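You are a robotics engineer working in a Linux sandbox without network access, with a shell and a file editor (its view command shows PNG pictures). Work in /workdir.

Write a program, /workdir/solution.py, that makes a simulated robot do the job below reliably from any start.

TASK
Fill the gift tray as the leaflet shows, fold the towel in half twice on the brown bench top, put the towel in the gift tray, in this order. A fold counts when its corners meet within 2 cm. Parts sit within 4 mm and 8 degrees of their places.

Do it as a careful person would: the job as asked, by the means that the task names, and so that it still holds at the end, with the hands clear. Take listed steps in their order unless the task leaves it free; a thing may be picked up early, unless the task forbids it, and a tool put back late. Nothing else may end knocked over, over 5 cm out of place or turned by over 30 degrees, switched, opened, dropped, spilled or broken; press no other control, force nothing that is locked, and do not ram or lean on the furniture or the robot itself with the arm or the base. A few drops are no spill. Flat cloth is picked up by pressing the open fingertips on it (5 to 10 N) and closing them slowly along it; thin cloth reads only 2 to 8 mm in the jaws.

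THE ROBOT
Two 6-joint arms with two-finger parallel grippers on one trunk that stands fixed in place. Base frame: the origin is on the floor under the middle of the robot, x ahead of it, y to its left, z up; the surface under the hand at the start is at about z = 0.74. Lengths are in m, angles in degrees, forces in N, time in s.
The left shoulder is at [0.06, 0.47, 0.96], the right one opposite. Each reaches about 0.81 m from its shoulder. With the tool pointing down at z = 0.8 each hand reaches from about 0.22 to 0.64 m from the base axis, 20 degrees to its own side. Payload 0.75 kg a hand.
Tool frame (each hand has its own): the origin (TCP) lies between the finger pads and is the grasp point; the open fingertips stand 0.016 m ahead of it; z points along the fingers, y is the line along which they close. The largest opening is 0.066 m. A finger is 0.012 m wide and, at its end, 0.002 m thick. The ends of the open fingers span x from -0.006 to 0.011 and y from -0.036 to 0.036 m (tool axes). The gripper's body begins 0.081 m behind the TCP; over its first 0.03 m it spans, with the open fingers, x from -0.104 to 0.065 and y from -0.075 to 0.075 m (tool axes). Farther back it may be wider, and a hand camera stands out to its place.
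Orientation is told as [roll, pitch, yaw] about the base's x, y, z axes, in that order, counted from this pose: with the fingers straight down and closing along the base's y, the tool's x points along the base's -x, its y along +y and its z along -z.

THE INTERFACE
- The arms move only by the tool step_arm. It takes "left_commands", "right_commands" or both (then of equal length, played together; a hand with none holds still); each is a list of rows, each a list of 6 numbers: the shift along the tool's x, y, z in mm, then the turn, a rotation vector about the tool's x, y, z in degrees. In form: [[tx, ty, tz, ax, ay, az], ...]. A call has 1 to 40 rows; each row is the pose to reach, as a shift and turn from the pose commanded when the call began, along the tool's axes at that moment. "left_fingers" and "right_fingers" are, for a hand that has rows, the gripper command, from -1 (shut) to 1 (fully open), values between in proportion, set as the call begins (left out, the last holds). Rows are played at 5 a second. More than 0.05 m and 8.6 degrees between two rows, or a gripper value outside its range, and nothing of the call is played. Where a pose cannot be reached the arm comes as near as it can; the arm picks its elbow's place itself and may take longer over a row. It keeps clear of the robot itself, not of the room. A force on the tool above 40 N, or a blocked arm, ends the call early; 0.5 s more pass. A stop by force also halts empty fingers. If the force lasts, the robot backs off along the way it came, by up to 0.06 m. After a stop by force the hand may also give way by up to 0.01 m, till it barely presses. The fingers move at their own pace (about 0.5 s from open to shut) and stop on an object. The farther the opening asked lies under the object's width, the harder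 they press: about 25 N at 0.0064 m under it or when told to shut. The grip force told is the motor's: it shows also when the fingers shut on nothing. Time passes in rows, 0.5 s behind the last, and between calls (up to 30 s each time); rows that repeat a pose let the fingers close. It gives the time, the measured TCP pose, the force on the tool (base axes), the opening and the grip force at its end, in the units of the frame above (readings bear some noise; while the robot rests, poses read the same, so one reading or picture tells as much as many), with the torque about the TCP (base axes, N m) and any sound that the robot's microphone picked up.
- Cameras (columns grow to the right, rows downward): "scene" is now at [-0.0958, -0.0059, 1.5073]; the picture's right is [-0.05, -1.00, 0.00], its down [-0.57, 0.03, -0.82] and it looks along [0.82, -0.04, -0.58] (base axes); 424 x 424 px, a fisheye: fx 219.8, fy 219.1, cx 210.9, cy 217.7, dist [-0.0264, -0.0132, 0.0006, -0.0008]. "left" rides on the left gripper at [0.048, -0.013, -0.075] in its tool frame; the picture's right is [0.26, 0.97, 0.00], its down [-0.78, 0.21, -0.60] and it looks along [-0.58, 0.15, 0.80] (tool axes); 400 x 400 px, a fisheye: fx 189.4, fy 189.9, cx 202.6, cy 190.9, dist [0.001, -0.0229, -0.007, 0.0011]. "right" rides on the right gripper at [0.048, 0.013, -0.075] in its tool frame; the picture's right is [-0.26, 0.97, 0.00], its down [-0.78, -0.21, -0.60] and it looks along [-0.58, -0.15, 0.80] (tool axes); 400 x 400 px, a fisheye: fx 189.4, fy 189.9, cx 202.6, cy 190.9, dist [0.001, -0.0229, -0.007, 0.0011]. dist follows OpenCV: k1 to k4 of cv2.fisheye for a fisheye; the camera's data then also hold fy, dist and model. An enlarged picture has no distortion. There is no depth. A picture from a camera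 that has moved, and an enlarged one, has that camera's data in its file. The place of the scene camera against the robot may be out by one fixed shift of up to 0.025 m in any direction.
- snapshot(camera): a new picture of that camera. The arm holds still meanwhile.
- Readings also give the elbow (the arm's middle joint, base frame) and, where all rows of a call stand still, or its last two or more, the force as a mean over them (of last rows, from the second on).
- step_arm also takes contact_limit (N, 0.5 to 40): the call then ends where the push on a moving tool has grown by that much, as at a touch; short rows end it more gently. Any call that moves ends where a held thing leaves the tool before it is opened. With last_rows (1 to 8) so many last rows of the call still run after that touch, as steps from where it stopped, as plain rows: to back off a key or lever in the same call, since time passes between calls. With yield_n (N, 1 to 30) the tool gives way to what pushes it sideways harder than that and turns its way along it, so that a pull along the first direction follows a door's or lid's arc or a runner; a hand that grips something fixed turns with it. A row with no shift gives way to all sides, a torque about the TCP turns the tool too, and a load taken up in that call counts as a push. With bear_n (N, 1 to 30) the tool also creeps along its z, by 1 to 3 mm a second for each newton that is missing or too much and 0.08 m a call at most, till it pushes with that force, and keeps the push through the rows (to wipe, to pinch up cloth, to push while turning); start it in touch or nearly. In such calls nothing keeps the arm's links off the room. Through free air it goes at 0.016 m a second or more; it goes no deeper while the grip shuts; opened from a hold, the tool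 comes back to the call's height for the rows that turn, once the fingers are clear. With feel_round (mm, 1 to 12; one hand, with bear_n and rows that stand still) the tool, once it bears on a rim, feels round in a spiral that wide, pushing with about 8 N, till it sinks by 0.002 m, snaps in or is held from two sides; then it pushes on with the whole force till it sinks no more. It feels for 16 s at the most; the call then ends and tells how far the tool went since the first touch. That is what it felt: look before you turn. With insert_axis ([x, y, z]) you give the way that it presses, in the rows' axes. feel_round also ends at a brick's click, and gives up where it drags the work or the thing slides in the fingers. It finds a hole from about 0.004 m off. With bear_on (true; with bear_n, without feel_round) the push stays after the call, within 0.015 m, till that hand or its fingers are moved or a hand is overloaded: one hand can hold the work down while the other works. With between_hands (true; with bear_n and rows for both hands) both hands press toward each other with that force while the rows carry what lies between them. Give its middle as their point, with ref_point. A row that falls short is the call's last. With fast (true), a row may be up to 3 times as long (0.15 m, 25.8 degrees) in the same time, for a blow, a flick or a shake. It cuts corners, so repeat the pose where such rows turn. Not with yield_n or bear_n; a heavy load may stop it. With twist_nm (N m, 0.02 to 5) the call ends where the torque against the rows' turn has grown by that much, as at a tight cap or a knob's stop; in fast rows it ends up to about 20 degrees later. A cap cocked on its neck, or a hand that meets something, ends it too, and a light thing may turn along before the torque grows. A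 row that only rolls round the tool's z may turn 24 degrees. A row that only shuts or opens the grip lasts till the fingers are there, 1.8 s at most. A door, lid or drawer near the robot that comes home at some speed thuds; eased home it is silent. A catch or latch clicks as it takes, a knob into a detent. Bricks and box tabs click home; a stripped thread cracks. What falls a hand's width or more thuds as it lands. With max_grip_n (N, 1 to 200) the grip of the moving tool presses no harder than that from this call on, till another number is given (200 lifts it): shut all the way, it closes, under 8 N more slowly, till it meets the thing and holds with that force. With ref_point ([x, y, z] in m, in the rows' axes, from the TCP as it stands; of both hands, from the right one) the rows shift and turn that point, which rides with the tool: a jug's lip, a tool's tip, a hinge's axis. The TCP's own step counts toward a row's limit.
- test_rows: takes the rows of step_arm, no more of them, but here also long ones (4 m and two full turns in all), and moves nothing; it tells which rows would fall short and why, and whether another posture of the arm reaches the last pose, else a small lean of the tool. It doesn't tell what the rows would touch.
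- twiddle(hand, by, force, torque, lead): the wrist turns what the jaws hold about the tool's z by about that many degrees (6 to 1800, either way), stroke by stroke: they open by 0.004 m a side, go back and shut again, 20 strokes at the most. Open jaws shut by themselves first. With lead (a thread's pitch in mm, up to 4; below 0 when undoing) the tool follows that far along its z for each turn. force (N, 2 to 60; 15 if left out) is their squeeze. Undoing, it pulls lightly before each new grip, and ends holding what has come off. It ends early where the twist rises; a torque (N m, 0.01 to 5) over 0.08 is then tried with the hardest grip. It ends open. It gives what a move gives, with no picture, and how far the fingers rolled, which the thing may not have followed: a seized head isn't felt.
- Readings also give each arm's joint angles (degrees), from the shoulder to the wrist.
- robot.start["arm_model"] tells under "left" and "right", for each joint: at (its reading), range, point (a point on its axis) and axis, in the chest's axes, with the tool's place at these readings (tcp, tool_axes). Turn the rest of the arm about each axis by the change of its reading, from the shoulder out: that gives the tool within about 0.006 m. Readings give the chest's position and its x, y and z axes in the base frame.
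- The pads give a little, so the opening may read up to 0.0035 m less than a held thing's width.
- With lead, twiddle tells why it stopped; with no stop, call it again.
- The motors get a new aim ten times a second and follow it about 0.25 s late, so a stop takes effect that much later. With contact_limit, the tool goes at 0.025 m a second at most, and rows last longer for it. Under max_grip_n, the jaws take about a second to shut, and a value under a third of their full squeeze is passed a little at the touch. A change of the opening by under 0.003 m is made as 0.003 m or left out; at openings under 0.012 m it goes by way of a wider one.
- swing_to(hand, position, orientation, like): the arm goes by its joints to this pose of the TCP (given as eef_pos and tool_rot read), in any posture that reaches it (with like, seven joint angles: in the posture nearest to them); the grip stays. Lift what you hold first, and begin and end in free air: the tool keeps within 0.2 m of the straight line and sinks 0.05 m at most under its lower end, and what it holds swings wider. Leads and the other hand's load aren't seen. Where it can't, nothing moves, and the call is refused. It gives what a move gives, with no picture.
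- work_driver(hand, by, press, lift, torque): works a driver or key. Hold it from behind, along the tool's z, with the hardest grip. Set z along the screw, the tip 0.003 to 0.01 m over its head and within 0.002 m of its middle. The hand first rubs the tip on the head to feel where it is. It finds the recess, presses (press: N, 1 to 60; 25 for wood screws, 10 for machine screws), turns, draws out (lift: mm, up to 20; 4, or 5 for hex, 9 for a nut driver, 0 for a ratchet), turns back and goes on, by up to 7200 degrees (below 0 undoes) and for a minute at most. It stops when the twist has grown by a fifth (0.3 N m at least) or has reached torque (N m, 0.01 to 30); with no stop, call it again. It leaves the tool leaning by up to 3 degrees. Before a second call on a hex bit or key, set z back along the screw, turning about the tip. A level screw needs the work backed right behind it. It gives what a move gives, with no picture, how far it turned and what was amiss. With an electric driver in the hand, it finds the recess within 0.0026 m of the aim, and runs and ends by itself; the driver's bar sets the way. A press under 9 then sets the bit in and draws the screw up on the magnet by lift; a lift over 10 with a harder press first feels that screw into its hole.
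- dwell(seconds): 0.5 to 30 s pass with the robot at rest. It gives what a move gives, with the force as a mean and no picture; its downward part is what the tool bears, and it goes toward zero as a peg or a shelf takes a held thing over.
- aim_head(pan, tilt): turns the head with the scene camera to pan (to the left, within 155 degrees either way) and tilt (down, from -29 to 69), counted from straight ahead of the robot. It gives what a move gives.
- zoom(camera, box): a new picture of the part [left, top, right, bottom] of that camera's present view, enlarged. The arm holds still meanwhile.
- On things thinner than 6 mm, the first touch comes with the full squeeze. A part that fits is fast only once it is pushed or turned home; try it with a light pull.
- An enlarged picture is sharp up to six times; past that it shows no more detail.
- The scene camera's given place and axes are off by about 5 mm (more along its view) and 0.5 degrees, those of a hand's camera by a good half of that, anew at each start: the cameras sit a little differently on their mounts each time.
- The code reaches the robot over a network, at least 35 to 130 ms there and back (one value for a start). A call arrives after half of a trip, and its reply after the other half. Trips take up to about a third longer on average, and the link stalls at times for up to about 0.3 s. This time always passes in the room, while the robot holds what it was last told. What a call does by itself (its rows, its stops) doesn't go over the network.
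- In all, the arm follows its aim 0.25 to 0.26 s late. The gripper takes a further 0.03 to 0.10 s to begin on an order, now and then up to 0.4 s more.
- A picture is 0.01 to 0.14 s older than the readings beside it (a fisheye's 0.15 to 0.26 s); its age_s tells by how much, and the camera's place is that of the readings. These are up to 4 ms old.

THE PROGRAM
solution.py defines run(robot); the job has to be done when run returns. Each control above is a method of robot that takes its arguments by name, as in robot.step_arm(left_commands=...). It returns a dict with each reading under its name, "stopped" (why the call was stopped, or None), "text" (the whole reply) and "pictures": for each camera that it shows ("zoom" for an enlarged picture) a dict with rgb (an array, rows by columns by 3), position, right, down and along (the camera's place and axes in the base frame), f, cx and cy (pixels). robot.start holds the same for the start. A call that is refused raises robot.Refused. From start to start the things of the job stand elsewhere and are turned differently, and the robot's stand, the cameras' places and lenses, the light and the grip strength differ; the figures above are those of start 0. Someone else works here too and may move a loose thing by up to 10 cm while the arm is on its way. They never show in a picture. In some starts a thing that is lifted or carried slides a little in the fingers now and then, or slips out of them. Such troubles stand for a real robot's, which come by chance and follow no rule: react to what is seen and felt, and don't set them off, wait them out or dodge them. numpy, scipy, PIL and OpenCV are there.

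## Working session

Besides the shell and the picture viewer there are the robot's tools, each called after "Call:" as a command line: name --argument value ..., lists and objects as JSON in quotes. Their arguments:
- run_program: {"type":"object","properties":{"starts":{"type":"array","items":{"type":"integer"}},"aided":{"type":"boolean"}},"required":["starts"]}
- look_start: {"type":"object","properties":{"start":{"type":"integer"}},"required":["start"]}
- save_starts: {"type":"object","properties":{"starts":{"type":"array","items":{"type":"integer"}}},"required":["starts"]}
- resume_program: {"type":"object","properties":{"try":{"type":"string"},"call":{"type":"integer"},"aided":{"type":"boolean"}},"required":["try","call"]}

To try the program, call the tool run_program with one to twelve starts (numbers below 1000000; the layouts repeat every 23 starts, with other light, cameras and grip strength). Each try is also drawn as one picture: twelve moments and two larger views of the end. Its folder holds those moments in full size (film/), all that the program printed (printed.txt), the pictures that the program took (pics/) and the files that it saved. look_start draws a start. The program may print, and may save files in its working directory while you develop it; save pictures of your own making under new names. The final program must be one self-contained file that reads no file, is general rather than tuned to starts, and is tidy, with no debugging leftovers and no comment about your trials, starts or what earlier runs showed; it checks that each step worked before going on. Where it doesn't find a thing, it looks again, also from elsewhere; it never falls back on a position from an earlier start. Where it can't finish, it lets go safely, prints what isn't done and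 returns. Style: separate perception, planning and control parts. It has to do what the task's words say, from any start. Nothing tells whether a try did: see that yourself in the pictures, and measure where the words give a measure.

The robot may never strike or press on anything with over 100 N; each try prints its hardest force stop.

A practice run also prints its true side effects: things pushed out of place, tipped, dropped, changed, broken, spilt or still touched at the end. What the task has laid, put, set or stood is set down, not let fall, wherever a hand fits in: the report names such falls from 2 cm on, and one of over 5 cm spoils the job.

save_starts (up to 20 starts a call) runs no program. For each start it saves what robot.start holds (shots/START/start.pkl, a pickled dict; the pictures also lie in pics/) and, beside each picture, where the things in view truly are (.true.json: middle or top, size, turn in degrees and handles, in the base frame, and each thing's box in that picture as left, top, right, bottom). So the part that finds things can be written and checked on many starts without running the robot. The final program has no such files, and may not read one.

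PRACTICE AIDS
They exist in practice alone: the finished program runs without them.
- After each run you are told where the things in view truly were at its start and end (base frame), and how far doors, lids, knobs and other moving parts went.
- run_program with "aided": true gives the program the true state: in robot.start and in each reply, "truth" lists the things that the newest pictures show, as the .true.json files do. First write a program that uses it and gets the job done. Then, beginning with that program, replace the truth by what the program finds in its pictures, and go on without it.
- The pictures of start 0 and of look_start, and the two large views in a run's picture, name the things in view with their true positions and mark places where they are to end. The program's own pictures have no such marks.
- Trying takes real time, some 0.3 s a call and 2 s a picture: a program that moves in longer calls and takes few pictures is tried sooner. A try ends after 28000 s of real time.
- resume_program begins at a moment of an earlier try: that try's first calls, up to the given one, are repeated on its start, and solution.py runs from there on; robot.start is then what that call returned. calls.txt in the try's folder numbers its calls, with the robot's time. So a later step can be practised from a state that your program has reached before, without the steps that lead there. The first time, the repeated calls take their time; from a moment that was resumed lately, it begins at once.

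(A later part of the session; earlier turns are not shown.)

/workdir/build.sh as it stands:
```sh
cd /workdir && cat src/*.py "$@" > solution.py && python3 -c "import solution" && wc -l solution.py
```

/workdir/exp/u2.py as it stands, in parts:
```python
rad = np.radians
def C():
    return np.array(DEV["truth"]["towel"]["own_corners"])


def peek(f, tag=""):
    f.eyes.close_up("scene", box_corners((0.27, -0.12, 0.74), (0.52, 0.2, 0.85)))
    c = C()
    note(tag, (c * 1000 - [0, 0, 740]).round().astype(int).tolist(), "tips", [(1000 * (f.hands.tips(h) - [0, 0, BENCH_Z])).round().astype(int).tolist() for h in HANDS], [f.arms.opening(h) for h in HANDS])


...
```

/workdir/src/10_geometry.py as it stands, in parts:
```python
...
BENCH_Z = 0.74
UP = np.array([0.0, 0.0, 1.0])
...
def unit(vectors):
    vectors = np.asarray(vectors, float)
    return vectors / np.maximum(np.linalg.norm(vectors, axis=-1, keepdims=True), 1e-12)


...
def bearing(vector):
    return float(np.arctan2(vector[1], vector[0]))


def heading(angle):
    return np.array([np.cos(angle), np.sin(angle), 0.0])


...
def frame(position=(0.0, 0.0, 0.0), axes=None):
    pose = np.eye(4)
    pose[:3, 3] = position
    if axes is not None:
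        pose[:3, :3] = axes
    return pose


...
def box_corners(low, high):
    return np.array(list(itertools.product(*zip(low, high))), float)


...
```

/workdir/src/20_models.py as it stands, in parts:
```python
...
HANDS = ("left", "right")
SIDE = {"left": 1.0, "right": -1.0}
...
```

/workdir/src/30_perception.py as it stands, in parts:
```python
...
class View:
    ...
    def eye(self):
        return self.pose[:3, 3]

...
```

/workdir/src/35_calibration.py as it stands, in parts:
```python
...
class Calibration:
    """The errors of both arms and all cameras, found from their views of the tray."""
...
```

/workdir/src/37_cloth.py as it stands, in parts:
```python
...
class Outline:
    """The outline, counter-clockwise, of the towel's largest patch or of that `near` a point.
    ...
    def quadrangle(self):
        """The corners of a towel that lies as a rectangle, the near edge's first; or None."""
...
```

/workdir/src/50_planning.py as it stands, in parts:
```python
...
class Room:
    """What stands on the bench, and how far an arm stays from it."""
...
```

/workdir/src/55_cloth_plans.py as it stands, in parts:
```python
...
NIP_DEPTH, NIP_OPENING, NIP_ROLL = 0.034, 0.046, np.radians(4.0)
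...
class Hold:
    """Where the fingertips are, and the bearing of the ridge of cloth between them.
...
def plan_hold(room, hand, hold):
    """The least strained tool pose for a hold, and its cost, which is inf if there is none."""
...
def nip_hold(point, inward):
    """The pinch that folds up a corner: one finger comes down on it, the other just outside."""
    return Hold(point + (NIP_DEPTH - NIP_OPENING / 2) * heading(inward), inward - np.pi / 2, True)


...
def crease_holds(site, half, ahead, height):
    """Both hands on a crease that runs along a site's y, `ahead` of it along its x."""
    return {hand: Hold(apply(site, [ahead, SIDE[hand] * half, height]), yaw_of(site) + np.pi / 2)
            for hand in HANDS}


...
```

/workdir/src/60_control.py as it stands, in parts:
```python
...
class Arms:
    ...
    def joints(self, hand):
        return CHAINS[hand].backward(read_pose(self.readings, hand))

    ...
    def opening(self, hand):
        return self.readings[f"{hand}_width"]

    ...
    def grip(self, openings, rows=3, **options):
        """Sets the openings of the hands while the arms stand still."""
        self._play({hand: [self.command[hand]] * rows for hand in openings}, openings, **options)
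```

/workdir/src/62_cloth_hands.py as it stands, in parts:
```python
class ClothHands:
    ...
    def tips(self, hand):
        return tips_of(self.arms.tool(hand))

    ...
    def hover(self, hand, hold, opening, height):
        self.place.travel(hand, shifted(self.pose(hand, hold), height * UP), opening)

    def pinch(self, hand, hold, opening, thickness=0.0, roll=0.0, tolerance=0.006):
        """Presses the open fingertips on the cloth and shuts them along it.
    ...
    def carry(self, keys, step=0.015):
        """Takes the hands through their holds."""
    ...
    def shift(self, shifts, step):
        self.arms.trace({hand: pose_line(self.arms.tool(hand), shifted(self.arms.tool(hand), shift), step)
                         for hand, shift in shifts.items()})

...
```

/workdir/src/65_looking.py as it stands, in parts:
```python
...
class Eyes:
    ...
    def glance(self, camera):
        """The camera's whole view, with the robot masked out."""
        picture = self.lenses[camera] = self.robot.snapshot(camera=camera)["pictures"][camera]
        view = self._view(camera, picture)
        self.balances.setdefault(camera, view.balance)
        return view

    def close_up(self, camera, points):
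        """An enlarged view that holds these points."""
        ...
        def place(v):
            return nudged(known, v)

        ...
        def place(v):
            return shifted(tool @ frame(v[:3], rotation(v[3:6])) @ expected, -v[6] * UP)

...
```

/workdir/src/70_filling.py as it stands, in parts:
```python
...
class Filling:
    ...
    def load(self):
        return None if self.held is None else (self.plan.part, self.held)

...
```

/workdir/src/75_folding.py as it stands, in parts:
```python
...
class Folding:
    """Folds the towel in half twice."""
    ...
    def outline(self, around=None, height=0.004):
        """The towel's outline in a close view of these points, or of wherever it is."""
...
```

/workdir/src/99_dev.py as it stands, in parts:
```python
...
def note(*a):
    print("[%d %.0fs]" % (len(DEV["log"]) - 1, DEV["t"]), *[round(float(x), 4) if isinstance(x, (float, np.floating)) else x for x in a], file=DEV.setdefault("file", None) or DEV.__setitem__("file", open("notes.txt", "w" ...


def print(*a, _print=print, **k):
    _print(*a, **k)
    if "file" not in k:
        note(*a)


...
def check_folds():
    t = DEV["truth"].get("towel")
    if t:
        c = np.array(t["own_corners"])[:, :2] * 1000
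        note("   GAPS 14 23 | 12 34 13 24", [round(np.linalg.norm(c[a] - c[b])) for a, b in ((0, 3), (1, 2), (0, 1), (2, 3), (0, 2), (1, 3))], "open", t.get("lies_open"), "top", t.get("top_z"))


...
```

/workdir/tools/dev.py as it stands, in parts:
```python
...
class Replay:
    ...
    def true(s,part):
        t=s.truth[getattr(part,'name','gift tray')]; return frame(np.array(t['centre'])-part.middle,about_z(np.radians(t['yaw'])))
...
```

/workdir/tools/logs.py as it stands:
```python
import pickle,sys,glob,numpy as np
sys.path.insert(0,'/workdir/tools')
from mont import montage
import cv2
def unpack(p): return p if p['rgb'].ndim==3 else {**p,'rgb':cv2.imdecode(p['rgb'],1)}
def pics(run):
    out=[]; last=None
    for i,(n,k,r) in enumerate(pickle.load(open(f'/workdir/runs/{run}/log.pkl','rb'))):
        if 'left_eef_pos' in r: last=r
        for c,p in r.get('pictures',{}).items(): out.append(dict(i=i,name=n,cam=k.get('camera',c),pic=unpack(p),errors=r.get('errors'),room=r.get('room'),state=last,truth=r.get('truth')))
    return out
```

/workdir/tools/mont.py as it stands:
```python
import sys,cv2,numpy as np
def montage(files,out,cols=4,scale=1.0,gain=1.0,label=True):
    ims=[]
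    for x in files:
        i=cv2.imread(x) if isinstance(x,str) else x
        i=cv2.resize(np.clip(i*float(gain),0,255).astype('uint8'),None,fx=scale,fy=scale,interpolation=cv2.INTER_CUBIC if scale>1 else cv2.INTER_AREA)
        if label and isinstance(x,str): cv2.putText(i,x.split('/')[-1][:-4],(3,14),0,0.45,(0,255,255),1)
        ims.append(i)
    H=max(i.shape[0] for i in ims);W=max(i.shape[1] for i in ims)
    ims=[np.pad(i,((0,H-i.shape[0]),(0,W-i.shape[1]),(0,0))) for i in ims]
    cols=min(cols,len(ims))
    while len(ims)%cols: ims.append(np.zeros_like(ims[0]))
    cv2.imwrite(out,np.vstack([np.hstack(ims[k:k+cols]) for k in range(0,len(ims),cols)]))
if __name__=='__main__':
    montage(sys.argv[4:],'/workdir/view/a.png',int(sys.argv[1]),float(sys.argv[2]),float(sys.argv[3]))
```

```bash
cd /workdir; cat src/70_filling.py; cat tools/seq.py; cat tools/mkres.py
```

```text
# ======================================================================================
# The job: surveying the bench and filling the tray
# ======================================================================================

def persist(work, recover, patience):
    """Does the work; after each setback, up to `patience` times, it recovers and goes on."""
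    for attempt in range(patience + 1):
        try:
            if attempt:
                recover()
            return work()
        except Setback as setback:
            print(f"Setback: {setback}.")
            reason = str(setback)
    raise Defeat(reason)


class Workplace:
    """The robot at its bench: finds its bearings and moves its arms about safely."""

    HEAD = {"pan": 0.0, "tilt": 50.0}

    def __init__(self, robot):
        self.robot = robot
        self.calibration = Calibration({
            hand: inverse(read_pose(robot.start, hand)) @ reported_pose(robot.start["pictures"][hand])
            for hand in HANDS})
        self.room = Room(self.calibration)
        self.arms = Arms(robot, self.calibration)
        self.eyes = Eyes(robot, self.arms, self.room)

    def route(self, hand, pose, opening=None, load=None):
        """Rows to a tool pose. `load` is a part and its pose in the tool's frame."""
        shape = gripper_points(round(max(opening or 0.0, self.arms.opening(hand)), 3))
        if load:
            shape = np.vstack([shape, scattered(apply(load[1], load[0].cloud[::5]), 0.012)])
        rows = plan_travel(self.room, hand, self.arms.joints(hand),
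                           self.calibration.joints(hand, pose), shape, load[:1] if load else ())
        if rows is None:
            raise Setback(f"there is no clear way for the {hand} hand")
        return rows

    def travel(self, hand, pose, opening=None, load=None):
        self.arms.follow({hand: self.route(hand, pose, opening, load)},
                         {} if opening is None else {hand: opening})

    def back_off(self, hand):
        """Lifts a hand that is low down, as far as it can go straight up."""
        tool = self.arms.tool(hand)
        for lift in np.arange(BENCH_Z + 0.2 - tool[2, 3], 0.01, -0.02):
            if self.room.reach(hand, shifted(tool, lift * UP)) > 0.0:
                self.arms.line(hand, shifted(tool, lift * UP), 0.015)
                return

    def parking(self, hand, load):
        """Where a hand waits; with a load, it keeps its slant."""
        if load is None:
            return PARKED[hand]
        axes = self.arms.tool(hand)[:3, :3]
        poses = [frame(PARKED[hand][:3, 3] + [0.1, 0.0, -0.06], about_z(turn) @ axes)
                 for turn in np.radians(np.arange(0, 360, 15))]
        return max(poses, key=lambda pose: self.room.reach(hand, pose))

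    def park(self, *hands):
        """Takes the hands out of the scene camera's way."""
        paths = {hand: self.route(hand, PARKED[hand]) for hand in hands
                 if self.arms.miss(hand, PARKED[hand]) > 0.03}
        if paths:
            self.arms.follow(paths)

    def survey(self):
        """Finds the tray, the leaflet and the parts, and calibrates the arms on the tray."""
        for hand in HANDS:
            self.arms.swing(hand, PARKED[hand])
        self.park(*HANDS)
        self.robot.aim_head(**self.HEAD)
        for _ in range(3):
            view, fit = self.eyes.find_tray()
            self.calibration.restart(self.room.poses[TRAY])
            self.calibration.add("scene", view, fit)
            self.find_things(PARTS)
            counts = [self.show_tray_to(hand) for hand in ("right", "left")]
            self.eyes.find_tray()
            moved = difference(self.room.poses[TRAY], self.calibration.tray)
            note("survey", counts, moved * 1000)
            if counts[0] >= 3 and counts[1] >= 2 and np.linalg.norm(moved[[0, 1, 5]] * [1, 1, 0.2]) < 0.005:
                self.find_things(PARTS)
                return
        raise Setback("the cameras do not agree on where the gift tray is")

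    def show_tray_to(self, hand):
        """Calibrates an arm by views of the tray. Returns how many of them were of use."""
        count = 0
        self.room.poses[TRAY] = self.calibration.tray
        for pose in plan_tray_views(self.room, hand, self.calibration.tray):
            self.travel(hand, pose, FULL_OPENING)
            view = self.eyes.past_parts(self.eyes.glance(hand))
            fit = sight_tray([view], self.calibration.tray, 0.012, 0.03 if count else 0.06)
            note("sight", hand, fit and (fit.matched, fit.expected, fit.values * 1000))
            if fit is not None:
                self.calibration.add(hand, view, fit)
                count += 1
        self.park(hand)
        return count

    def find_things(self, parts):
        """Finds the leaflet and these parts with the scene camera. Returns the parts not found."""
        view = self.eyes.glance("scene")
        self.eyes.bench_edge, leaflet = spot_bench_edge(view), spot_leaflet(view)
        if leaflet is not None:
            self.room.poses[LEAFLET] = leaflet
        spots = self.eyes.bench_spots(0.004)
        for x, y in ((0.48, -0.06), (0.42, 0.25), (0.40, -0.42), (0.65, 0.0)):
            if parts:
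                middle = np.array([x, y, BENCH_Z])
                view = self.eyes.close_up("scene", middle + box_corners([-0.24, -0.23, 0], [0.24, 0.23, 0.08]))
                parts = self.eyes.find_parts(view, parts,
                                             spots[np.abs(spots - middle).max(1) < 0.28])
        return parts


class Filling:
    """Puts the parts in their pockets, in the leaflet's order."""

    DEPTH = TRAY.POCKET_TOP - TRAY.FLOOR

    def __init__(self, place):
        self.place, self.room, self.arms, self.eyes = place, place.room, place.arms, place.eyes
        self.waiting = list(PARTS)
        self.plan = self.held = None

    def run(self):
        persist(self.work, self.recover, 10)

    def work(self):
        while self.waiting:
            if self.held is None:
                self.choose()
                self.take()
            if self.plan.final:
                self.insert()
                self.waiting.remove(self.plan.part)
            else:
                self.stand()

    def recover(self):
        """Backs off after a setback and finds out where everything is now."""
        if self.plan:
            part, hand = self.plan.part, self.plan.hand
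            if self.held is not None and not self.holds():
                self.held = None
            self.place.back_off(hand)
            self.place.travel(hand, self.place.parking(hand, self.load), load=self.load)
        self.eyes.find_tray()
        view = self.eyes.close_up("scene", self.eyes.around(TRAY, 0.06))
        free = [part for part in PARTS if self.held is None or part is not self.plan.part]
        seated = [part for part in PARTS if part not in self.waiting]
        for part in free:
            self.room.poses[part] = self.room.poses[TRAY] @ TRAY.seat(part)
            if part in self.waiting:
                del self.room.poses[part]
        missing = self.place.find_things([part for part in free if part not in seated])
        for part in missing:
            if self.eyes.is_seated(view, part):
                self.room.poses[part] = self.room.poses[TRAY] @ TRAY.seat(part)
                self.waiting.remove(part)
            else:
                raise Defeat(f"the {part.name} is not to be found")
        if self.held is not None:
            self.plan = plan_delivery(self.room, self.plan, self.eyes.free_spots())
            if self.plan is None:
                raise Defeat("there is no place to put down what the hand holds")

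    @property
    def load(self):
        return None if self.held is None else (self.plan.part, self.held)

    def holds(self):
        width = grip_width(self.plan.part, inverse(self.held))
        return abs(self.arms.opening(self.plan.hand) - width) < 0.009

    def choose(self):
        self.plan = plan_next(self.room, self.waiting, self.eyes.free_spots())
        if self.plan is None:
            raise Setback(f"the {self.waiting[0].name} is out of reach")
        note("PLAN", self.plan.part.name, self.plan.hand, self.plan.final, self.plan.cost, np.degrees(np.arccos(-self.plan.grip[2, 2])))
        self.place.park(*(hand for hand in HANDS if hand != self.plan.hand))

    def take(self):
        part, hand, grip = self.plan.part, self.plan.hand, self.plan.grip
        known = self.room.poses[part]
        rise = hover_height(part, known, known @ grip)
        self.place.travel(hand, shifted(known @ grip, rise * UP), open_for(part, grip, TAKING[0]))
        pose = self.eyes.follow_part(self.eyes.glance(hand), part)
        if pose is None:
            raise Setback(f"the {part.name} is not where it was")
        check(part, pose)
        self.arms.sink(hand, pose @ grip, (rise - 0.015, 0.016, 0.006, 0.0))
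        if self.arms.miss(hand, pose @ grip) > 0.008:
            raise Setback(f"something is in the way to the {part.name}")
        self.arms.grip({hand: 0.0}, 5)
        tool = self.arms.tool(hand)
        self.held = gripped(part, inverse(pose) @ tool)
        note("width", self.arms.opening(hand), grip_width(part, inverse(self.held)))
        if not self.holds():
            self.held = None
            self.arms.grip({hand: open_for(part, grip, TAKING[0])})
            raise Setback(f"the jaws missed the {part.name}")
        del self.room.poses[part]
        self.arms.line(hand, shifted(tool, rise * UP), 0.015)
        self.measure_held(self.eyes.glance(hand), False)

    def measure_held(self, view, measured=True):
        part, hand = self.plan.part, self.plan.hand
        held = self.eyes.held_pose(view, hand, part, self.held, measured) if self.holds() else None
        if held is None:
            raise Setback(f"the {part.name} is not in the hand as it was")
        self.held = held
        check(part, self.arms.tool(hand) @ held)

    def stand(self):
        part, hand, goal = self.plan.part, self.plan.hand, self.plan.goal
        self.place.travel(hand, shifted(goal, 0.045 * UP) @ inverse(self.held), load=self.load)
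        self.measure_held(self.eyes.glance(hand))
        tool = goal @ inverse(self.held)
        self.arms.sink(hand, tool, (0.028, 0.016, 0.009))
        if self.arms.feel_down(hand, tool, (0.003, -0.002, -0.006, -0.010)) > 0.012:
            raise Setback(f"something is in the way of the {part.name}")
        self.release(goal, TAKING[0] / 2)
        if self.eyes.follow_part(self.eyes.glance(hand), part) is None:
            raise Setback(f"the {part.name} does not stand where it was put")
        check(part, self.room.poses[part])

    def release(self, pose, play):
        """Lets go of the part, which stands at `pose`, and lifts the hand."""
        part, hand, tool = self.plan.part, self.plan.hand, self.arms.tool(self.plan.hand)
        check_seat(part)
        self.arms.grip({hand: min(FULL_OPENING, self.arms.opening(hand) + 2 * play + 0.002)}, 4)
        self.held, self.room.poses[part] = None, pose
        self.arms.line(hand, shifted(tool, hover_height(part, pose, tool) * UP), 0.012)

    def sight_pocket(self, pocket):
        """Looks at the held part and the tray. Returns the pose that the part is to have."""
        part, hand = self.plan.part, self.plan.hand
        view = self.eyes.glance(hand)
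        self.measure_held(view)
        tray = self.eyes.follow_tray(view.without(placed(part, self.arms.tool(hand) @ self.held), 0.02))
        if tray is None:
            raise Setback("the gift tray is not where it was")
        return tray @ pocket

    def insert(self):
        part, hand, seat = self.plan.part, self.plan.hand, self.plan.goal
        pocket = inverse(self.room.poses[TRAY]) @ seat
        self.place.travel(hand, shifted(seat, 0.075 * UP) @ inverse(self.held), load=self.load)
        seat = self.sight_pocket(pocket)
        for _ in range(2):
            self.arms.sink(hand, seat @ inverse(self.held), self.DEPTH + np.array([0.03, 0.017]))
            tool = self.sight_pocket(pocket) @ inverse(self.held)
            self.arms.sink(hand, tool, self.DEPTH + np.array([0.010, 0.007, 0.005]), 0.001)
            check_seat(part)
            if self.arms.feel_down(hand, tool, (0.019, 0.013, 0.004, -0.002, -0.006, -0.010)) < 0.011:
                break
        else:
            self.plan = dataclasses.replace(self.plan, final=False)
            raise Setback(f"the {part.name} meets the rim of its pocket")
        self.release(self.room.poses[TRAY] @ pocket, RELEASING[0])
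        if self.eyes.is_seated(self.eyes.glance(hand), part) is False:
            raise Setback(f"the {part.name} does not sit in its pocket")
        check_seat(part)
# seq.py run cam cols scale [first last]: montage of a run's pictures
import sys; sys.path.insert(0,'/workdir/tools')
from logs import *
run,cam,cols,size=sys.argv[1],sys.argv[2],int(sys.argv[3]),int(sys.argv[4])
sel=[int(x) for x in sys.argv[5].split(',')] if len(sys.argv)>5 and ',' in sys.argv[5] else None
a,b=(int(sys.argv[5]),int(sys.argv[6])) if len(sys.argv)>6 else (0,9999)
ims=[]
for p in pics(run):
    kind='zoom' if p['name']=='zoom' else 'snap'
    if (sel and p['i'] in sel) or (not sel and a<=p['i']<=b and p['i']>4*(a==0) and (cam=='all' or cam==kind or cam==p['cam'] or cam=='hands' and p['cam']!='scene')):
        im=p['pic']['rgb'][...,::-1].astype(np.float32); im=np.clip(im*min(3,235/np.percentile(im[60:340,60:340],97)),0,255).astype(np.uint8)
        im=cv2.resize(im,(size,size*im.shape[0]//im.shape[1]),interpolation=cv2.INTER_AREA if size<im.shape[1] else cv2.INTER_CUBIC); cv2.putText(im,str(p['i']),(3,16),0,0.6,(0,255,255),2); ims.append(im)
montage(ims,'/workdir/view/a.png',cols)
# mkres.py run:call ... -> src/98_resume.py with the program's state at these calls
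import sys,pickle,base64,zlib
exec(open('/workdir/tools/dev.py').read())
S={}
for a in sys.argv[1:]:
    run,call=a.split(':'); L=pickle.load(open(f'/workdir/runs/{run}/log.pkl','rb'))
    base=L[0][2].get('base')
    i=int(call)-(base['call'] if base else 0); r={}
    for e in L[:i+1]: r.update(e[2])
    mounts=base['mounts'] if base else {h:inverse(read_pose(L[0][2],h))@reported_pose(L[0][2]['pictures'][h]) for h in HANDS}
    if base: bal=base['balances']
    else: R=Replay(run); bal=R.bal
    S[(r['time_s'],tuple(r['left_eef_pos']))]=dict(errors=r['errors'],room=r['room'],mounts=mounts,balances=bal,call=int(call),command=r.get('command'),extra=r.get('extra'))
open('/workdir/src/98_resume.py','w').write('\n\nimport base64, pickle\nRESUME = pickle.loads(base64.b64decode(%r))\n'%base64.b64encode(pickle.dumps(S)).decode())
print(list(S))
```

```bash
cd /workdir; for r in 030_start7 032_start2; do echo == $r; grep -v sink runs/$r/notes.txt | sed 's/array//g' | cut -c1-240 | tail -42; done; cat runs/030_start7/printed.txt | tail -5; python3 -c "
import json;d=json.load(open('shots/0/pics/000_scene.true.json'))
for t in (d if isinstance(d,list) else d.get('things',d)):
    if 'towel' in str(t)[:60] or 'tray' in str(t)[:60]: print(t)
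"
```

```text
== 030_start7
[6 389s]    towel [[295, 322, 3], [431, 282, 3], [604, 210, 3], [375, 106, 3]]
[6 389s] hems [(([372.2, 105.1]), ([602.7, 209.2]), 0.253, 114)]
[8 398s] corner left [372.2 105.1 740. ] 69.3003 [(([371. , 106.3]), 63, 7)]
[8 398s]    towel [[295, 322, 3], [431, 282, 3], [604, 210, 3], [375, 106, 3]]
[12 406s]   pressed left 1.2683 [-2.   2.2 -1.3]
[13 409s]   pinched left 0.0031 tilt 4.0 reach 25.2687
[15 416s]   at [(21, 0.0031, [235, -21, 21])]
[17 424s] corner right [468.9 -42.7 740. ] 120.4467 [(([472.9, -65.1]), 129, 1)]
[17 424s]    towel [[284, 329, 3], [423, 272, 4], [473, -64, 3], [240, -25, 26]]
[19 426s] corner right [472.9 -65.1 740. ] 129.2826 [(([472.5, -65.2]), 129, 2)]
[19 426s]    towel [[284, 329, 3], [423, 272, 4], [473, -64, 3], [240, -25, 26]]
[23 434s]   pressed right -3.4754 [ 0.4 -4.3  1.1]
[24 437s]   pinched right 0.0023 tilt 15.5123 reach 18.244
[27 450s]   at [(20, 0.0027, [241, 146, 515]), (19, 0.0023, [271, -73, 512])]
[28 450s]    towel [[271, 190, 53], [289, -59, 38], [269, -80, 524], [237, 144, 520]]
[28 450s] hem []
[29 457s]   at [(19, 0.0027, [531, 174, 228]), (18, 0.0023, [558, -45, 229])]
[30 457s]    towel [[322, 200, 3], [325, -54, 3], [555, -48, 240], [529, 171, 236]]
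[30 457s] hem [(([319. , 199.1]), ([322., -55.]), 0.254, 1)]
[30 457s] site [285.  40.] 6.0 cost 0.3518
[31 462s]   at [(26, 0.0027, [433, 181, 99]), (18, 0.0023, [439, -40, 98])]
[32 462s]    towel [[322, 200, 3], [325, -54, 3], [440, -40, 111], [432, 178, 107]]
[32 462s] hem [(([319.8, 199. ]), ([322.9, -55.1]), 0.254, 1)]
[33 466s]   at [(31, 0.0027, [343, 180, 8]), (19, 0.0023, [351, -40, 7])]
[39 483s]    towel [[301, 196, 3], [310, -60, 3], [328, -64, 14], [299, 188, 8]]
[39 483s] SQUARE [298.4 196.4 301.8 -62.6 561.9 -44.2 538.3 212.6] [259.1 260.7 257.8 240.4]
[39 483s]    GAPS 14 23 | 12 34 13 24 [8, 18, 256, 254, 261, 248] open 0.52 top 0.76
[42 494s] middle right [320.1  68.3 740. ] [322.4  66.5 740. ] 0.2545
[42 494s]    towel [[301, 196, 3], [310, -60, 3], [328, -64, 14], [299, 188, 8]]
[46 502s]   pressed right -2.3315 [ 1.8 -2.2  5.2]
[47 505s]   pinched right 0.0082 tilt 24.0 reach 9.5776
[50 514s] middle left [510.2  81.4 740. ] [501.8  82.5 740. ] 0.249
[50 514s]    towel [[292, 180, 3], [299, -19, 3], [310, -28, 13], [292, 174, 9]]
[54 522s]   pressed left 1.037 [-0.2  1.   4.7]
[55 528s]   pinched left 0.0086 tilt 24.0 reach 15.1253
[58 542s]   at [(17, 0.0082, [291, 87, 135]), (12, 0.0074, [290, -89, 131])]
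[59 542s]    towel [[297, -103, 21], [303, -114, 33], [309, -102, 42], [266, -94, 27]]
[60 547s]   at [(21, 0.0082, [409, 85, 17]), (21, 0.0074, [405, -84, 14])]
[65 558s]    towel [[280, -99, 3], [302, -107, 3], [323, -96, 3], [280, -90, 9]]
[65 558s] PACKET [ 309.2  141.8  260.1 -102.8  415.2 -113.7  443.6  123.4] [249.5 155.5 238.8 135.7]
[65 558s]    GAPS 14 23 | 12 34 13 24 [9, 24, 23, 43, 43, 28] open 0.27 top 0.777
[65 558s] real 287.2978 cpu 3.3902
== 032_start2
[4 512s] reach [34, 21] gap [40, 40]
[6 515s] hang [[475, -70, 43], [483, -68, 24], [487, -73, 63], [447, -67, 51]] tips [[470, 130, 145], [469, -52, 143]] [0.0079, 0.0083]
[6 515s] reach [8, 22] gap [40, 40]
[8 519s] mid [[454, -69, 3], [484, -66, 3], [467, -72, 11], [420, -63, 2]] tips [[422, 130, 78], [417, -50, 74]] [0.0076, 0.0079]
[8 519s] reach [-12, 21] gap [12, 12]
[8 519s] Traceback (most recent call last): | line 2547, in run | line 2616, in experiment | line 2604, in play | AssertionError
[8 519s] real 27.5883 cpu 0.6659
{'name': 'gift tray', 'centre': [0.55, -0.398, 0.76], 'size': [0.25, 0.32, 0.04], 'yaw': 172.0, 'tilt': 0, 'foot_top_z': [0.74, 0.78], 'box': [247, 243, 323, 294]}
{'name': 'towel', 'centre': [0.405, 0.247, 0.758], 'corners': [[0.282, 0.316, 0.754], [0.341, 0.088, 0.743], [0.572, 0.179, 0.743], [0.469, 0.309, 0.743]], 'top_z': 0.808, 'own_corners': [[0.282, 0.316, 0.754], [0.403, 0.266, 0.743], [0.572, 0.179, 0.743], [0.341, 0.088, 0.743]], 'lies_open': 0.37, 'box': [112, 268, 178, 328]}
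{'name': 'gift tray', 'top': [0.517, -0.393, 0.744], 'size': [0.172, 0.308], 'yaw': 172.0}
```

```bash
cd /workdir; cat > exp/u4.py <<'EOF'


def experiment(place):
    f = Folding(place)
    left, right = map(f.hands.tips, HANDS)
    y, half = (left + right)[1] / 2, np.linalg.norm(left - right) / 2
    site = frame([0.29, y, BENCH_Z])
    for keys, tag in ((((0.01, 0.11), (0.04, 0.09)), "touch"), (((0.08, 0.06),), "mid"), (((0.12, 0.03),), "low"), (((0.15, 0.018),), "drag"), (((0.19, 0.012),), "drag2")):
        f.hands.carry([crease_holds(site, half, *k) for k in keys], 0.01)
        peek(f, tag)
    place.eyes.glance("right")
    f.arms.grip(dict.fromkeys(HANDS, 0.022), 4)
    peek(f, "open")
    f.hands.shift({h: np.array([0.01, 0, 0.03]) for h in HANDS}, 0.008)
    peek(f, "up")
    f.hands.shift(dict.fromkeys(HANDS, 0.07 * UP), 0.015)
    peek(f, "off")
    check_folds()
    place.eyes.glance("right")
EOF
sh build.sh exp/u2.py exp/u4.py
```

```text
2610 solution.py
```

Call:
resume_program --try "030_start7" --call 272 --aided true

```text
start 7: the program ran to its end; ended at 566 s after 22 calls; force stops 0; side effects: none; picture: runs/033_start7/film.png
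truly, at the start (base frame, m): gift tray middle [0.491, -0.361, 0.76], turned 92.0 degrees; hair mask jar middle [0.285, -0.173, 0.765], turned 172.0 degrees; shampoo bar box middle [0.525, -0.011, 0.775], turned -5.0 degrees; hair oil bottle middle [0.431, 0.008, 0.785], turned -104.0 degrees; hair tie box middle [0.51, -0.147, 0.78], turned -41.0 degrees; hair mist bottle middle [0.614, -0.089, 0.789], turned -109.0 degrees; conditioner bottle middle [0.623, -0.163, 0.799], turned 27.0 degrees; towel middle [0.433, 0.261, 0.757], its own corners [[0.295, 0.322, 0.743], [0.431, 0.282, 0.743], [0.604, 0.21, 0.743], [0.375, 0.106, 0.743]], 36% lying open; brown bench top top [0.605, 0.02, 0.74], turned -90.0 degrees; gift tray top [0.49, -0.328, 0.744], turned 92.0 degrees
truly, at the end (base frame, m): gift tray middle [0.493, -0.361, 0.76], turned 92.0 degrees; hair mask jar middle [0.619, -0.444, 0.769], turned -157.0 degrees; shampoo bar box middle [0.561, -0.446, 0.779], turned 92.0 degrees; hair oil bottle middle [0.515, -0.448, 0.789], turned -148.0 degrees; hair tie box middle [0.467, -0.45, 0.784], turned -88.0 degrees; hair mist bottle middle [0.422, -0.452, 0.793], turned 178.0 degrees; conditioner bottle middle [0.37, -0.453, 0.803], turned -60.0 degrees; towel middle [0.451, 0.015, 0.752], its own corners [[0.365, -0.097, 0.743], [0.387, -0.104, 0.746], [0.406, -0.095, 0.743], [0.368, -0.088, 0.75]], 28% lying open; brown bench top top [0.605, 0.02, 0.74], turned -90.0 degrees; gift tray top [0.492, -0.328, 0.744], turned 92.0 degrees; gift set leaflet middle [0.799, -0.271, 0.873], turned -82.0 degrees
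```

```bash
cd /workdir; r=$(ls runs | tail -1); grep -v "sink\|  at" runs/$r/notes.txt | sed 's/array//g' | cut -c1-260; python3 tools/seq.py $r all 4 380
```

```text
[6 546s] touch [[299, -105, 3], [305, -115, 3], [326, -103, 3], [268, -96, 3]] tips [[329, 86, 90], [329, -90, 88]] [0.0082, 0.0074]
[8 548s] mid [[299, -105, 3], [312, -113, 4], [331, -101, 3], [274, -94, 15]] tips [[371, 87, 60], [370, -88, 59]] [0.0082, 0.0074]
[10 550s] low [[298, -104, 3], [327, -111, 5], [345, -100, 3], [298, -94, 9]] tips [[410, 86, 31], [410, -89, 28]] [0.0082, 0.0074]
[12 552s] drag [[326, -101, 3], [349, -108, 4], [367, -97, 3], [325, -91, 9]] tips [[442, 83, 21], [438, -87, 18]] [0.0082, 0.0074]
[14 555s] drag2 [[366, -102, 3], [389, -108, 5], [407, -96, 3], [365, -93, 9]] tips [[477, 80, 15], [478, -82, 15]] [0.0082, 0.0074]
[17 562s] open [[362, -98, 3], [384, -105, 5], [402, -95, 3], [362, -88, 9]] tips [[482, 87, 13], [480, -85, 13]] [0.0222, 0.0215]
[19 564s] up [[365, -97, 3], [387, -104, 6], [406, -95, 3], [368, -88, 10]] tips [[491, 91, 37], [487, -88, 32]] [0.0222, 0.0215]
[21 566s] off [[365, -97, 3], [387, -104, 6], [406, -95, 3], [368, -88, 10]] tips [[492, 92, 106], [487, -89, 101]] [0.0222, 0.0215]
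[21 566s]    GAPS 14 23 | 12 34 13 24 [9, 21, 23, 39, 41, 25] open 0.28 top 0.771
[22 566s] real 80.9069 cpu 1.1734
```

View /workdir/view/a.png

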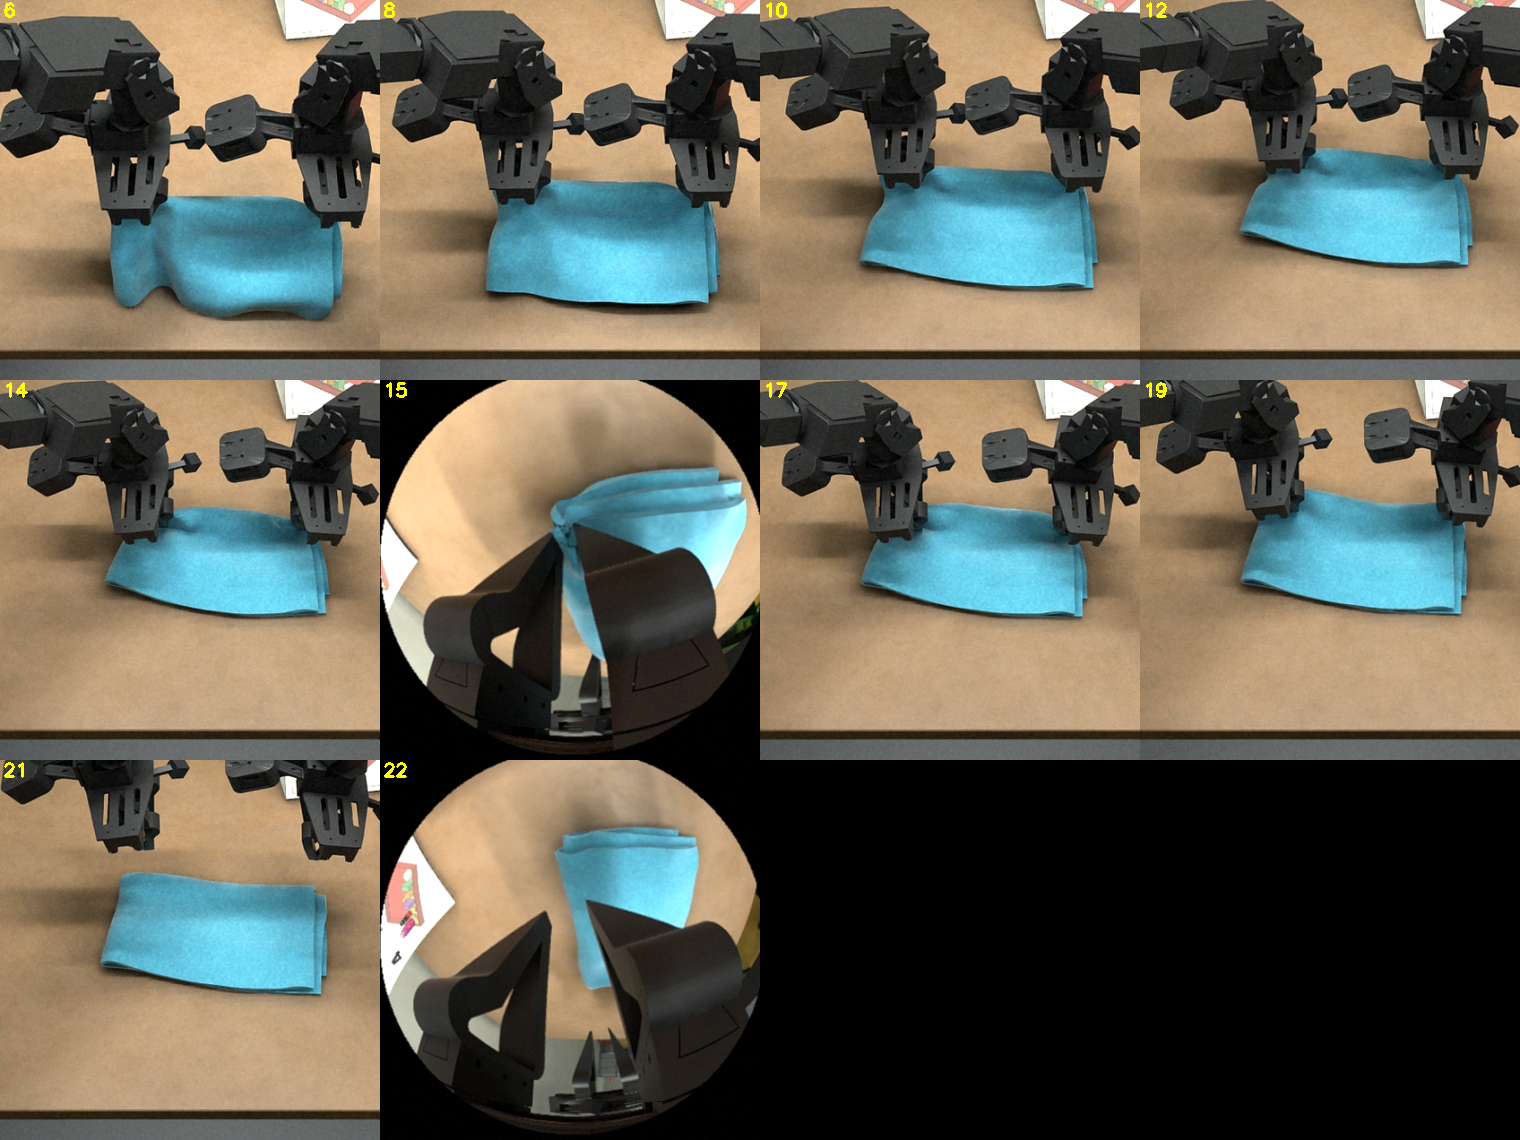

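```bash
cd /workdir; ls exp; cat > exp/v1.py <<'EOF'


def nip2(f, hand, point, inward, opening=0.054, depth=0.040):
    f.hands.hover(hand, nip_hold(point, inward), opening, 0.07)
    corners = Outline(f.eyes.glance(hand), 0.008, near=point).corners()
    note("corner", hand, point * 1000, np.degrees(inward), [(c.point[:2] * 1000, round(np.degrees(c.inward)), round(np.degrees(c.skew))) for c in corners])
    corner = min(corners, key=lambda c: np.linalg.norm(c.point - point))
    assert np.linalg.norm(corner.point - point) < 0.03
    hold = Hold(corner.point + (depth - opening / 2) * heading(inward), inward - np.pi / 2, True)
    f.hands.pinch(hand, hold, opening, 0.006, roll=NIP_ROLL)
    f.eyes.glance(hand)


def peek(f, tag=""):
    f.eyes.close_up("scene", box_corners((0.27, -0.1, 0.74), (0.6, 0.25, 0.82)))
    c = C()
    note(tag, (c * 1000 - [0, 0, 740]).round().astype(int).tolist(), "tips", [(1000 * (f.hands.tips(h) - [0, 0, BENCH_Z])).round().astype(int).tolist() for h in HANDS], [f.arms.opening(h) for h in HANDS])


def experiment(place):
    f = Folding(place)
    sq = f.outline(height=0.008).quadrangle()   # near-left, near-right, far-right, far-left
    note("square", sq[:, :2].ravel() * 1000)
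    yaw = bearing(sq[2:].mean(0) - sq[:2].mean(0))
    nip2(f, "left", sq[2], yaw + rad(135))
    peek(f, "far")
    nip2(f, "right", sq[1], yaw + rad(45))
    peek(f, "near")
    ax, ay = heading(yaw), heading(yaw + np.pi / 2)
    starts = {"left": sq[2] + 0.014 * (ay - ax), "right": sq[1] + 0.014 * (ay + ax)}
    ends = {"left": sq[3] + 0.014 * (-ay - ax), "right": sq[0] + 0.014 * (-ay + ax)}
    def key(share, height):
        return {h: Hold(starts[h] + share * (ends[h] - starts[h]) + height * UP,
                        yaw + SIDE[h] * rad(45) * (1 - 2 * share) - (h == "right") * 0) for h in HANDS}
    f.hands.carry([key(0.1, 0.045), key(0.3, 0.09), key(0.5, 0.108)], 0.012)
    peek(f, "apex")
    f.hands.carry([key(0.7, 0.095), key(0.87, 0.06)], 0.012)
    peek(f, "down")
    f.hands.carry([key(0.97, 0.035), key(1.0, 0.018)], 0.01)
    peek(f, "low")
    place.eyes.glance("right")
    f.arms.grip(dict.fromkeys(HANDS, 0.018), 4)
    peek(f, "open")
    f.hands.shift({h: 0.03 * unit(ay + SIDE[h] * ax) for h in HANDS}, 0.008)
    peek(f, "stroked")
    f.hands.shift(dict.fromkeys(HANDS, 0.07 * UP), 0.015)
    peek(f, "off")
    check_folds()
    place.eyes.glance("right")
EOF
sh build.sh exp/u2.py exp/v1.py
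```

```text
e1.py
e2.py
lib.py
t1.py
t10.py
t11.py
t12.py
t2.py
t3.py
t4.py
t5.py
t6.py
t7.py
t8.py
t9.py
tlib.py
u1.py
u2.py
u3.py
u4.py
2640 solution.py
```

Call:
resume_program --try "025_start2" --call 250 --aided true

```text
start 2: the program ran to its end; ended at 457 s after 6 calls; force stops 0; side effects: none; picture: runs/034_start2/film.png
truly, at the start (base frame, m): gift tray middle [0.449, -0.286, 0.76], turned 91.0 degrees; hair mask jar middle [0.4, -0.053, 0.765], turned 105.0 degrees; shampoo bar box middle [0.33, -0.08, 0.775], turned -94.0 degrees; hair oil bottle middle [0.508, -0.047, 0.785], turned -54.0 degrees; hair tie box middle [0.509, 0.024, 0.78], turned 73.0 degrees; hair mist bottle middle [0.579, -0.033, 0.789], turned -60.0 degrees; conditioner bottle middle [0.283, 0.023, 0.799], turned -172.0 degrees; towel middle [0.404, 0.303, 0.757], its own corners [[0.321, 0.422, 0.743], [0.415, 0.323, 0.743], [0.549, 0.191, 0.743], [0.3, 0.17, 0.743]], 36% lying open; brown bench top top [0.605, 0.02, 0.74], turned -90.0 degrees; gift tray top [0.449, -0.253, 0.744], turned 91.0 degrees
truly, at the end (base frame, m): gift tray middle [0.451, -0.285, 0.76], turned 91.0 degrees; hair mask jar middle [0.575, -0.372, 0.769], turned 90.0 degrees; shampoo bar box middle [0.518, -0.372, 0.779], turned -89.0 degrees; hair oil bottle middle [0.47, -0.373, 0.789], turned -100.0 degrees; hair tie box middle [0.423, -0.374, 0.784], turned 91.0 degrees; hair mist bottle middle [0.378, -0.374, 0.793], turned -134.0 degrees; conditioner bottle middle [0.325, -0.375, 0.803], turned 144.0 degrees; towel middle [0.413, 0.111, 0.746], its own corners [[0.269, 0.205, 0.743], [0.328, -0.043, 0.743], [0.329, -0.04, 0.754], [0.266, 0.204, 0.754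]], 52% lying open; brown bench top top [0.605, 0.02, 0.74], turned -90.0 degrees; gift tray top [0.451, -0.252, 0.744], turned 91.0 degrees; sun fluid box middle [0.535, -0.82, 0.789], turned -75.0 degrees; wide lock lid middle [0.45, -0.895, 0.757], turned -99.0 degrees
Traceback (most recent call last): | line 2547, in run | line 2616, in experiment | line 2595, in nip2 | line 1785, in hover | line 1781, in pose | <run_path>.Setback: the left hand does not reach the towel
```

```bash
cd /workdir; r=$(ls runs | tail -1); grep -v "sink" runs/$r/notes.txt | sed 's/array//g' | cut -c1-260; python3 tools/seq.py $r all 5 320
```

```text
[6 456s]    towel [[269, 205, 3], [328, -43, 3], [329, -40, 14], [266, 204, 14]]
[6 456s] square [266.4 207.5 324.2 -46.4 564.1  12.4 504.5 263.1]
[6 456s] Traceback (most recent call last): | line 2547, in run | line 2616, in experiment | line 2595, in nip2 | line 1785, in hover | line 1781, in pose | <run_path>.Setback: the left hand does not reach the towel
[6 456s] real 3.8055 cpu 0.7193
```

View /workdir/view/a.png

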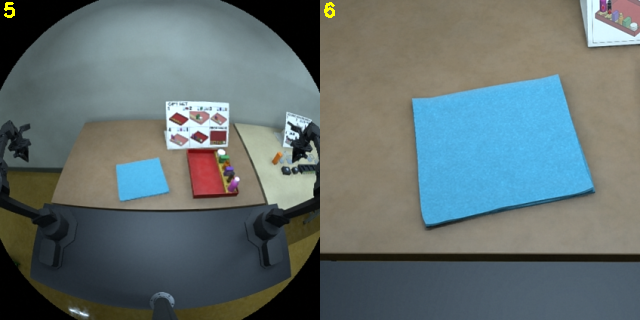

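```bash
cd /workdir; python3 - <<'EOF'
s=open('exp/v1.py').read()
s=s.replace('''    nip2(f, "left", sq[2], yaw + rad(135))''','''    nip2(f, "left", sq[3], yaw - rad(135))''')
s=s.replace('''    nip2(f, "right", sq[1], yaw + rad(45))''','''    nip2(f, "right", sq[0], yaw - rad(45))''')
s=s.replace('''    def key(share''','''    starts, ends = ends, starts
    def key(share''')
s=s.replace('''yaw + SIDE[h] * rad(45) * (1 - 2 * share) - (h == "right") * 0)''','''yaw + np.pi - SIDE[h] * rad(45) * (1 - 2 * share))''')
s=s.replace('''unit(ay + SIDE[h] * ax)''','''unit(-ay + SIDE[h] * ax)''')
s=s.replace('''    nip2(f, "left"''','''    ax, ay = heading(yaw), heading(yaw + np.pi / 2)
    for h, a, b in (("left", sq[3] + 0.014 * (-ay - ax), sq[2] + 0.014 * (ay - ax)), ("right", sq[0] + 0.014 * (-ay + ax), sq[1] + 0.014 * (ay + ax))):
        for share, height in ((0, 0), (0.5, 0.108), (1, 0.018)):
            p, c = plan_hold(f.room, h, Hold(a + share * (b - a) + height * UP, yaw + np.pi - SIDE[h] * rad(45) * (1 - 2 * share), share == 0))
            note(h, share, c, None if p is None else (np.degrees(np.arccos(-p[2, 2])), np.degrees(f.room.calibration.joints(h, p))))
    nip2(f, "left"''')
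open('exp/v1.py','w').write(s)
EOF
sh build.sh exp/u2.py exp/v1.py; cat > tools/q.py <<'EOF'
import sys
exec(open('/workdir/tools/dev.py').read())
rad=np.radians
room=Room(Calibration({h:np.eye(4) for h in HANDS}))
sq=np.c_[np.array([266.4,207.5,324.2,-46.4,564.1,12.4,504.5,263.1]).reshape(4,2)/1000,np.full(4,.74)]
yaw=rad(14);ax, ay = heading(yaw), heading(yaw + np.pi / 2)
for h, a, b in (("left", sq[3] + 0.014 * (-ay - ax), sq[2] + 0.014 * (ay - ax)), ("right", sq[0] + 0.014 * (-ay + ax), sq[1] + 0.014 * (ay + ax))):
  for off in (0,np.pi):
    for share, height in ((0, 0), (0.5, 0.108), (1, 0.018)):
        p, c = plan_hold(room, h, Hold(a + share * (b - a) + height * UP, yaw + off - SIDE[h] * rad(45) * (1 - 2 * share), share == 0))
        print(h, off, share, c, None if p is None else (np.degrees(np.arccos(-p[2, 2])), np.degrees(room.calibration.joints(h, p))))
EOF
python3 tools/q.py
```

```text
2646 solution.py
left 0 0 0.0 (np.float64(0.0), array([27.3, 43.6, 82.9, -0. , 53.6, -3.7]))
left 0 0.5 0.002193245422464302 (np.float64(6.000000000000026), array([35.8, 45.5, 56.7,  0. , 71.8, 49.8]))
left 0 1 0.13914399871596816 (np.float64(32.99999999999999), array([ 42.3,  54.7,  63.9,   0.4,  28.4, 101. ]))
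left 3.141592653589793 0 inf None
left 3.141592653589793 0.5 0.000838527760084441 (np.float64(3.0000000000000444), array([  36.3,   47.4,   52.8,   -0. ,   76.8, -129.7]))
left 3.141592653589793 1 0.14086410048379372 (np.float64(36.0), array([ 42.9,  53.8,  67.2,  -0.5,  22.9, -77.7]))
right 0 0 inf None
right 0 0.5 0.013707783890401885 (np.float64(14.999999999999996), array([65.6, 46.8, 55.4,  0.1, 62.8, 51.5]))
right 0 1 0.0 (np.float64(0.0), array([57.8, 46.3, 73.3,  0. , 60.4, 88.8]))
right 3.141592653589793 0 inf None
right 3.141592653589793 0.5 0.012418170805006807 (np.float64(11.999999999999988), array([  66. ,   48.7,   51.2,   -0.1,   68.1, -127.9]))
right 3.141592653589793 1 0.0 (np.float64(0.0), array([ 58.4,  46.3,  73.4,   0. ,  60.4, -90.6]))
```

```bash
cd /workdir; sed -i 's/yaw + np.pi - SIDE/yaw - SIDE/g; s/nip2(f, "left", sq\[3\], yaw - rad(135))/nip2(f, "left", sq[3], yaw - rad(135), flip=np.pi)/; s/opening=0.054, depth=0.040)/opening=0.054, depth=0.040, flip=0.0)/; s/hover(hand, nip_hold(point, inward)/hover(hand, Hold(nip_hold(point, inward).point, inward - np.pi \/ 2 + flip, True)/; s/inward - np.pi \/ 2, True)$/inward - np.pi \/ 2 + flip, True)/; s/roll=NIP_ROLL)/roll=NIP_ROLL * np.cos(flip))/; s/yaw - rad(45))$/yaw - rad(45), flip=np.pi)/' exp/v1.py; sed -n 3,14p exp/v1.py; sh build.sh exp/u2.py exp/v1.py
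```

```text
def nip2(f, hand, point, inward, opening=0.054, depth=0.040, flip=0.0):
    f.hands.hover(hand, Hold(nip_hold(point, inward).point, inward - np.pi / 2 + flip, True), opening, 0.07)
    corners = Outline(f.eyes.glance(hand), 0.008, near=point).corners()
    note("corner", hand, point * 1000, np.degrees(inward), [(c.point[:2] * 1000, round(np.degrees(c.inward)), round(np.degrees(c.skew))) for c in corners])
    corner = min(corners, key=lambda c: np.linalg.norm(c.point - point))
    assert np.linalg.norm(corner.point - point) < 0.03
    hold = Hold(corner.point + (depth - opening / 2) * heading(inward), inward - np.pi / 2 + flip, True)
    f.hands.pinch(hand, hold, opening, 0.006, roll=NIP_ROLL * np.cos(flip))
    f.eyes.glance(hand)


def peek(f, tag=""):
2646 solution.py
```

Call:
resume_program --try "030_start7" --call 252 --aided true

```text
start 7: the program ran to its end; ended at 517 s after 19 calls; force stops 0; side effects: hair towel is still touched; picture: runs/035_start7/film.png
truly, at the start (base frame, m): gift tray middle [0.491, -0.361, 0.76], turned 92.0 degrees; hair mask jar middle [0.285, -0.173, 0.765], turned 172.0 degrees; shampoo bar box middle [0.525, -0.011, 0.775], turned -5.0 degrees; hair oil bottle middle [0.431, 0.008, 0.785], turned -104.0 degrees; hair tie box middle [0.51, -0.147, 0.78], turned -41.0 degrees; hair mist bottle middle [0.614, -0.089, 0.789], turned -109.0 degrees; conditioner bottle middle [0.623, -0.163, 0.799], turned 27.0 degrees; towel middle [0.433, 0.261, 0.757], its own corners [[0.295, 0.322, 0.743], [0.431, 0.282, 0.743], [0.604, 0.21, 0.743], [0.375, 0.106, 0.743]], 36% lying open; brown bench top top [0.605, 0.02, 0.74], turned -90.0 degrees; gift tray top [0.49, -0.328, 0.744],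 turned 92.0 degrees
truly, at the end (base frame, m): gift tray middle [0.493, -0.361, 0.76], turned 92.0 degrees; hair mask jar middle [0.619, -0.444, 0.769], turned -157.0 degrees; shampoo bar box middle [0.561, -0.446, 0.779], turned 92.0 degrees; hair oil bottle middle [0.515, -0.448, 0.789], turned -148.0 degrees; hair tie box middle [0.467, -0.45, 0.784], turned -88.0 degrees; towel middle [0.438, 0.089, 0.746], its own corners [[0.315, 0.207, 0.743], [0.318, -0.047, 0.743], [0.336, -0.051, 0.754], [0.317, 0.201, 0.749]], 50% lying open; brown bench top top [0.605, 0.02, 0.74], turned -90.0 degrees; gift tray top [0.492, -0.328, 0.744], turned 92.0 degrees
Traceback (most recent call last): | line 2547, in run | line 2623, in experiment | line 2601, in nip2 | line 1792, in pinch | line 1781, in pose | <run_path>.Setback: the right hand does not reach the towel
```

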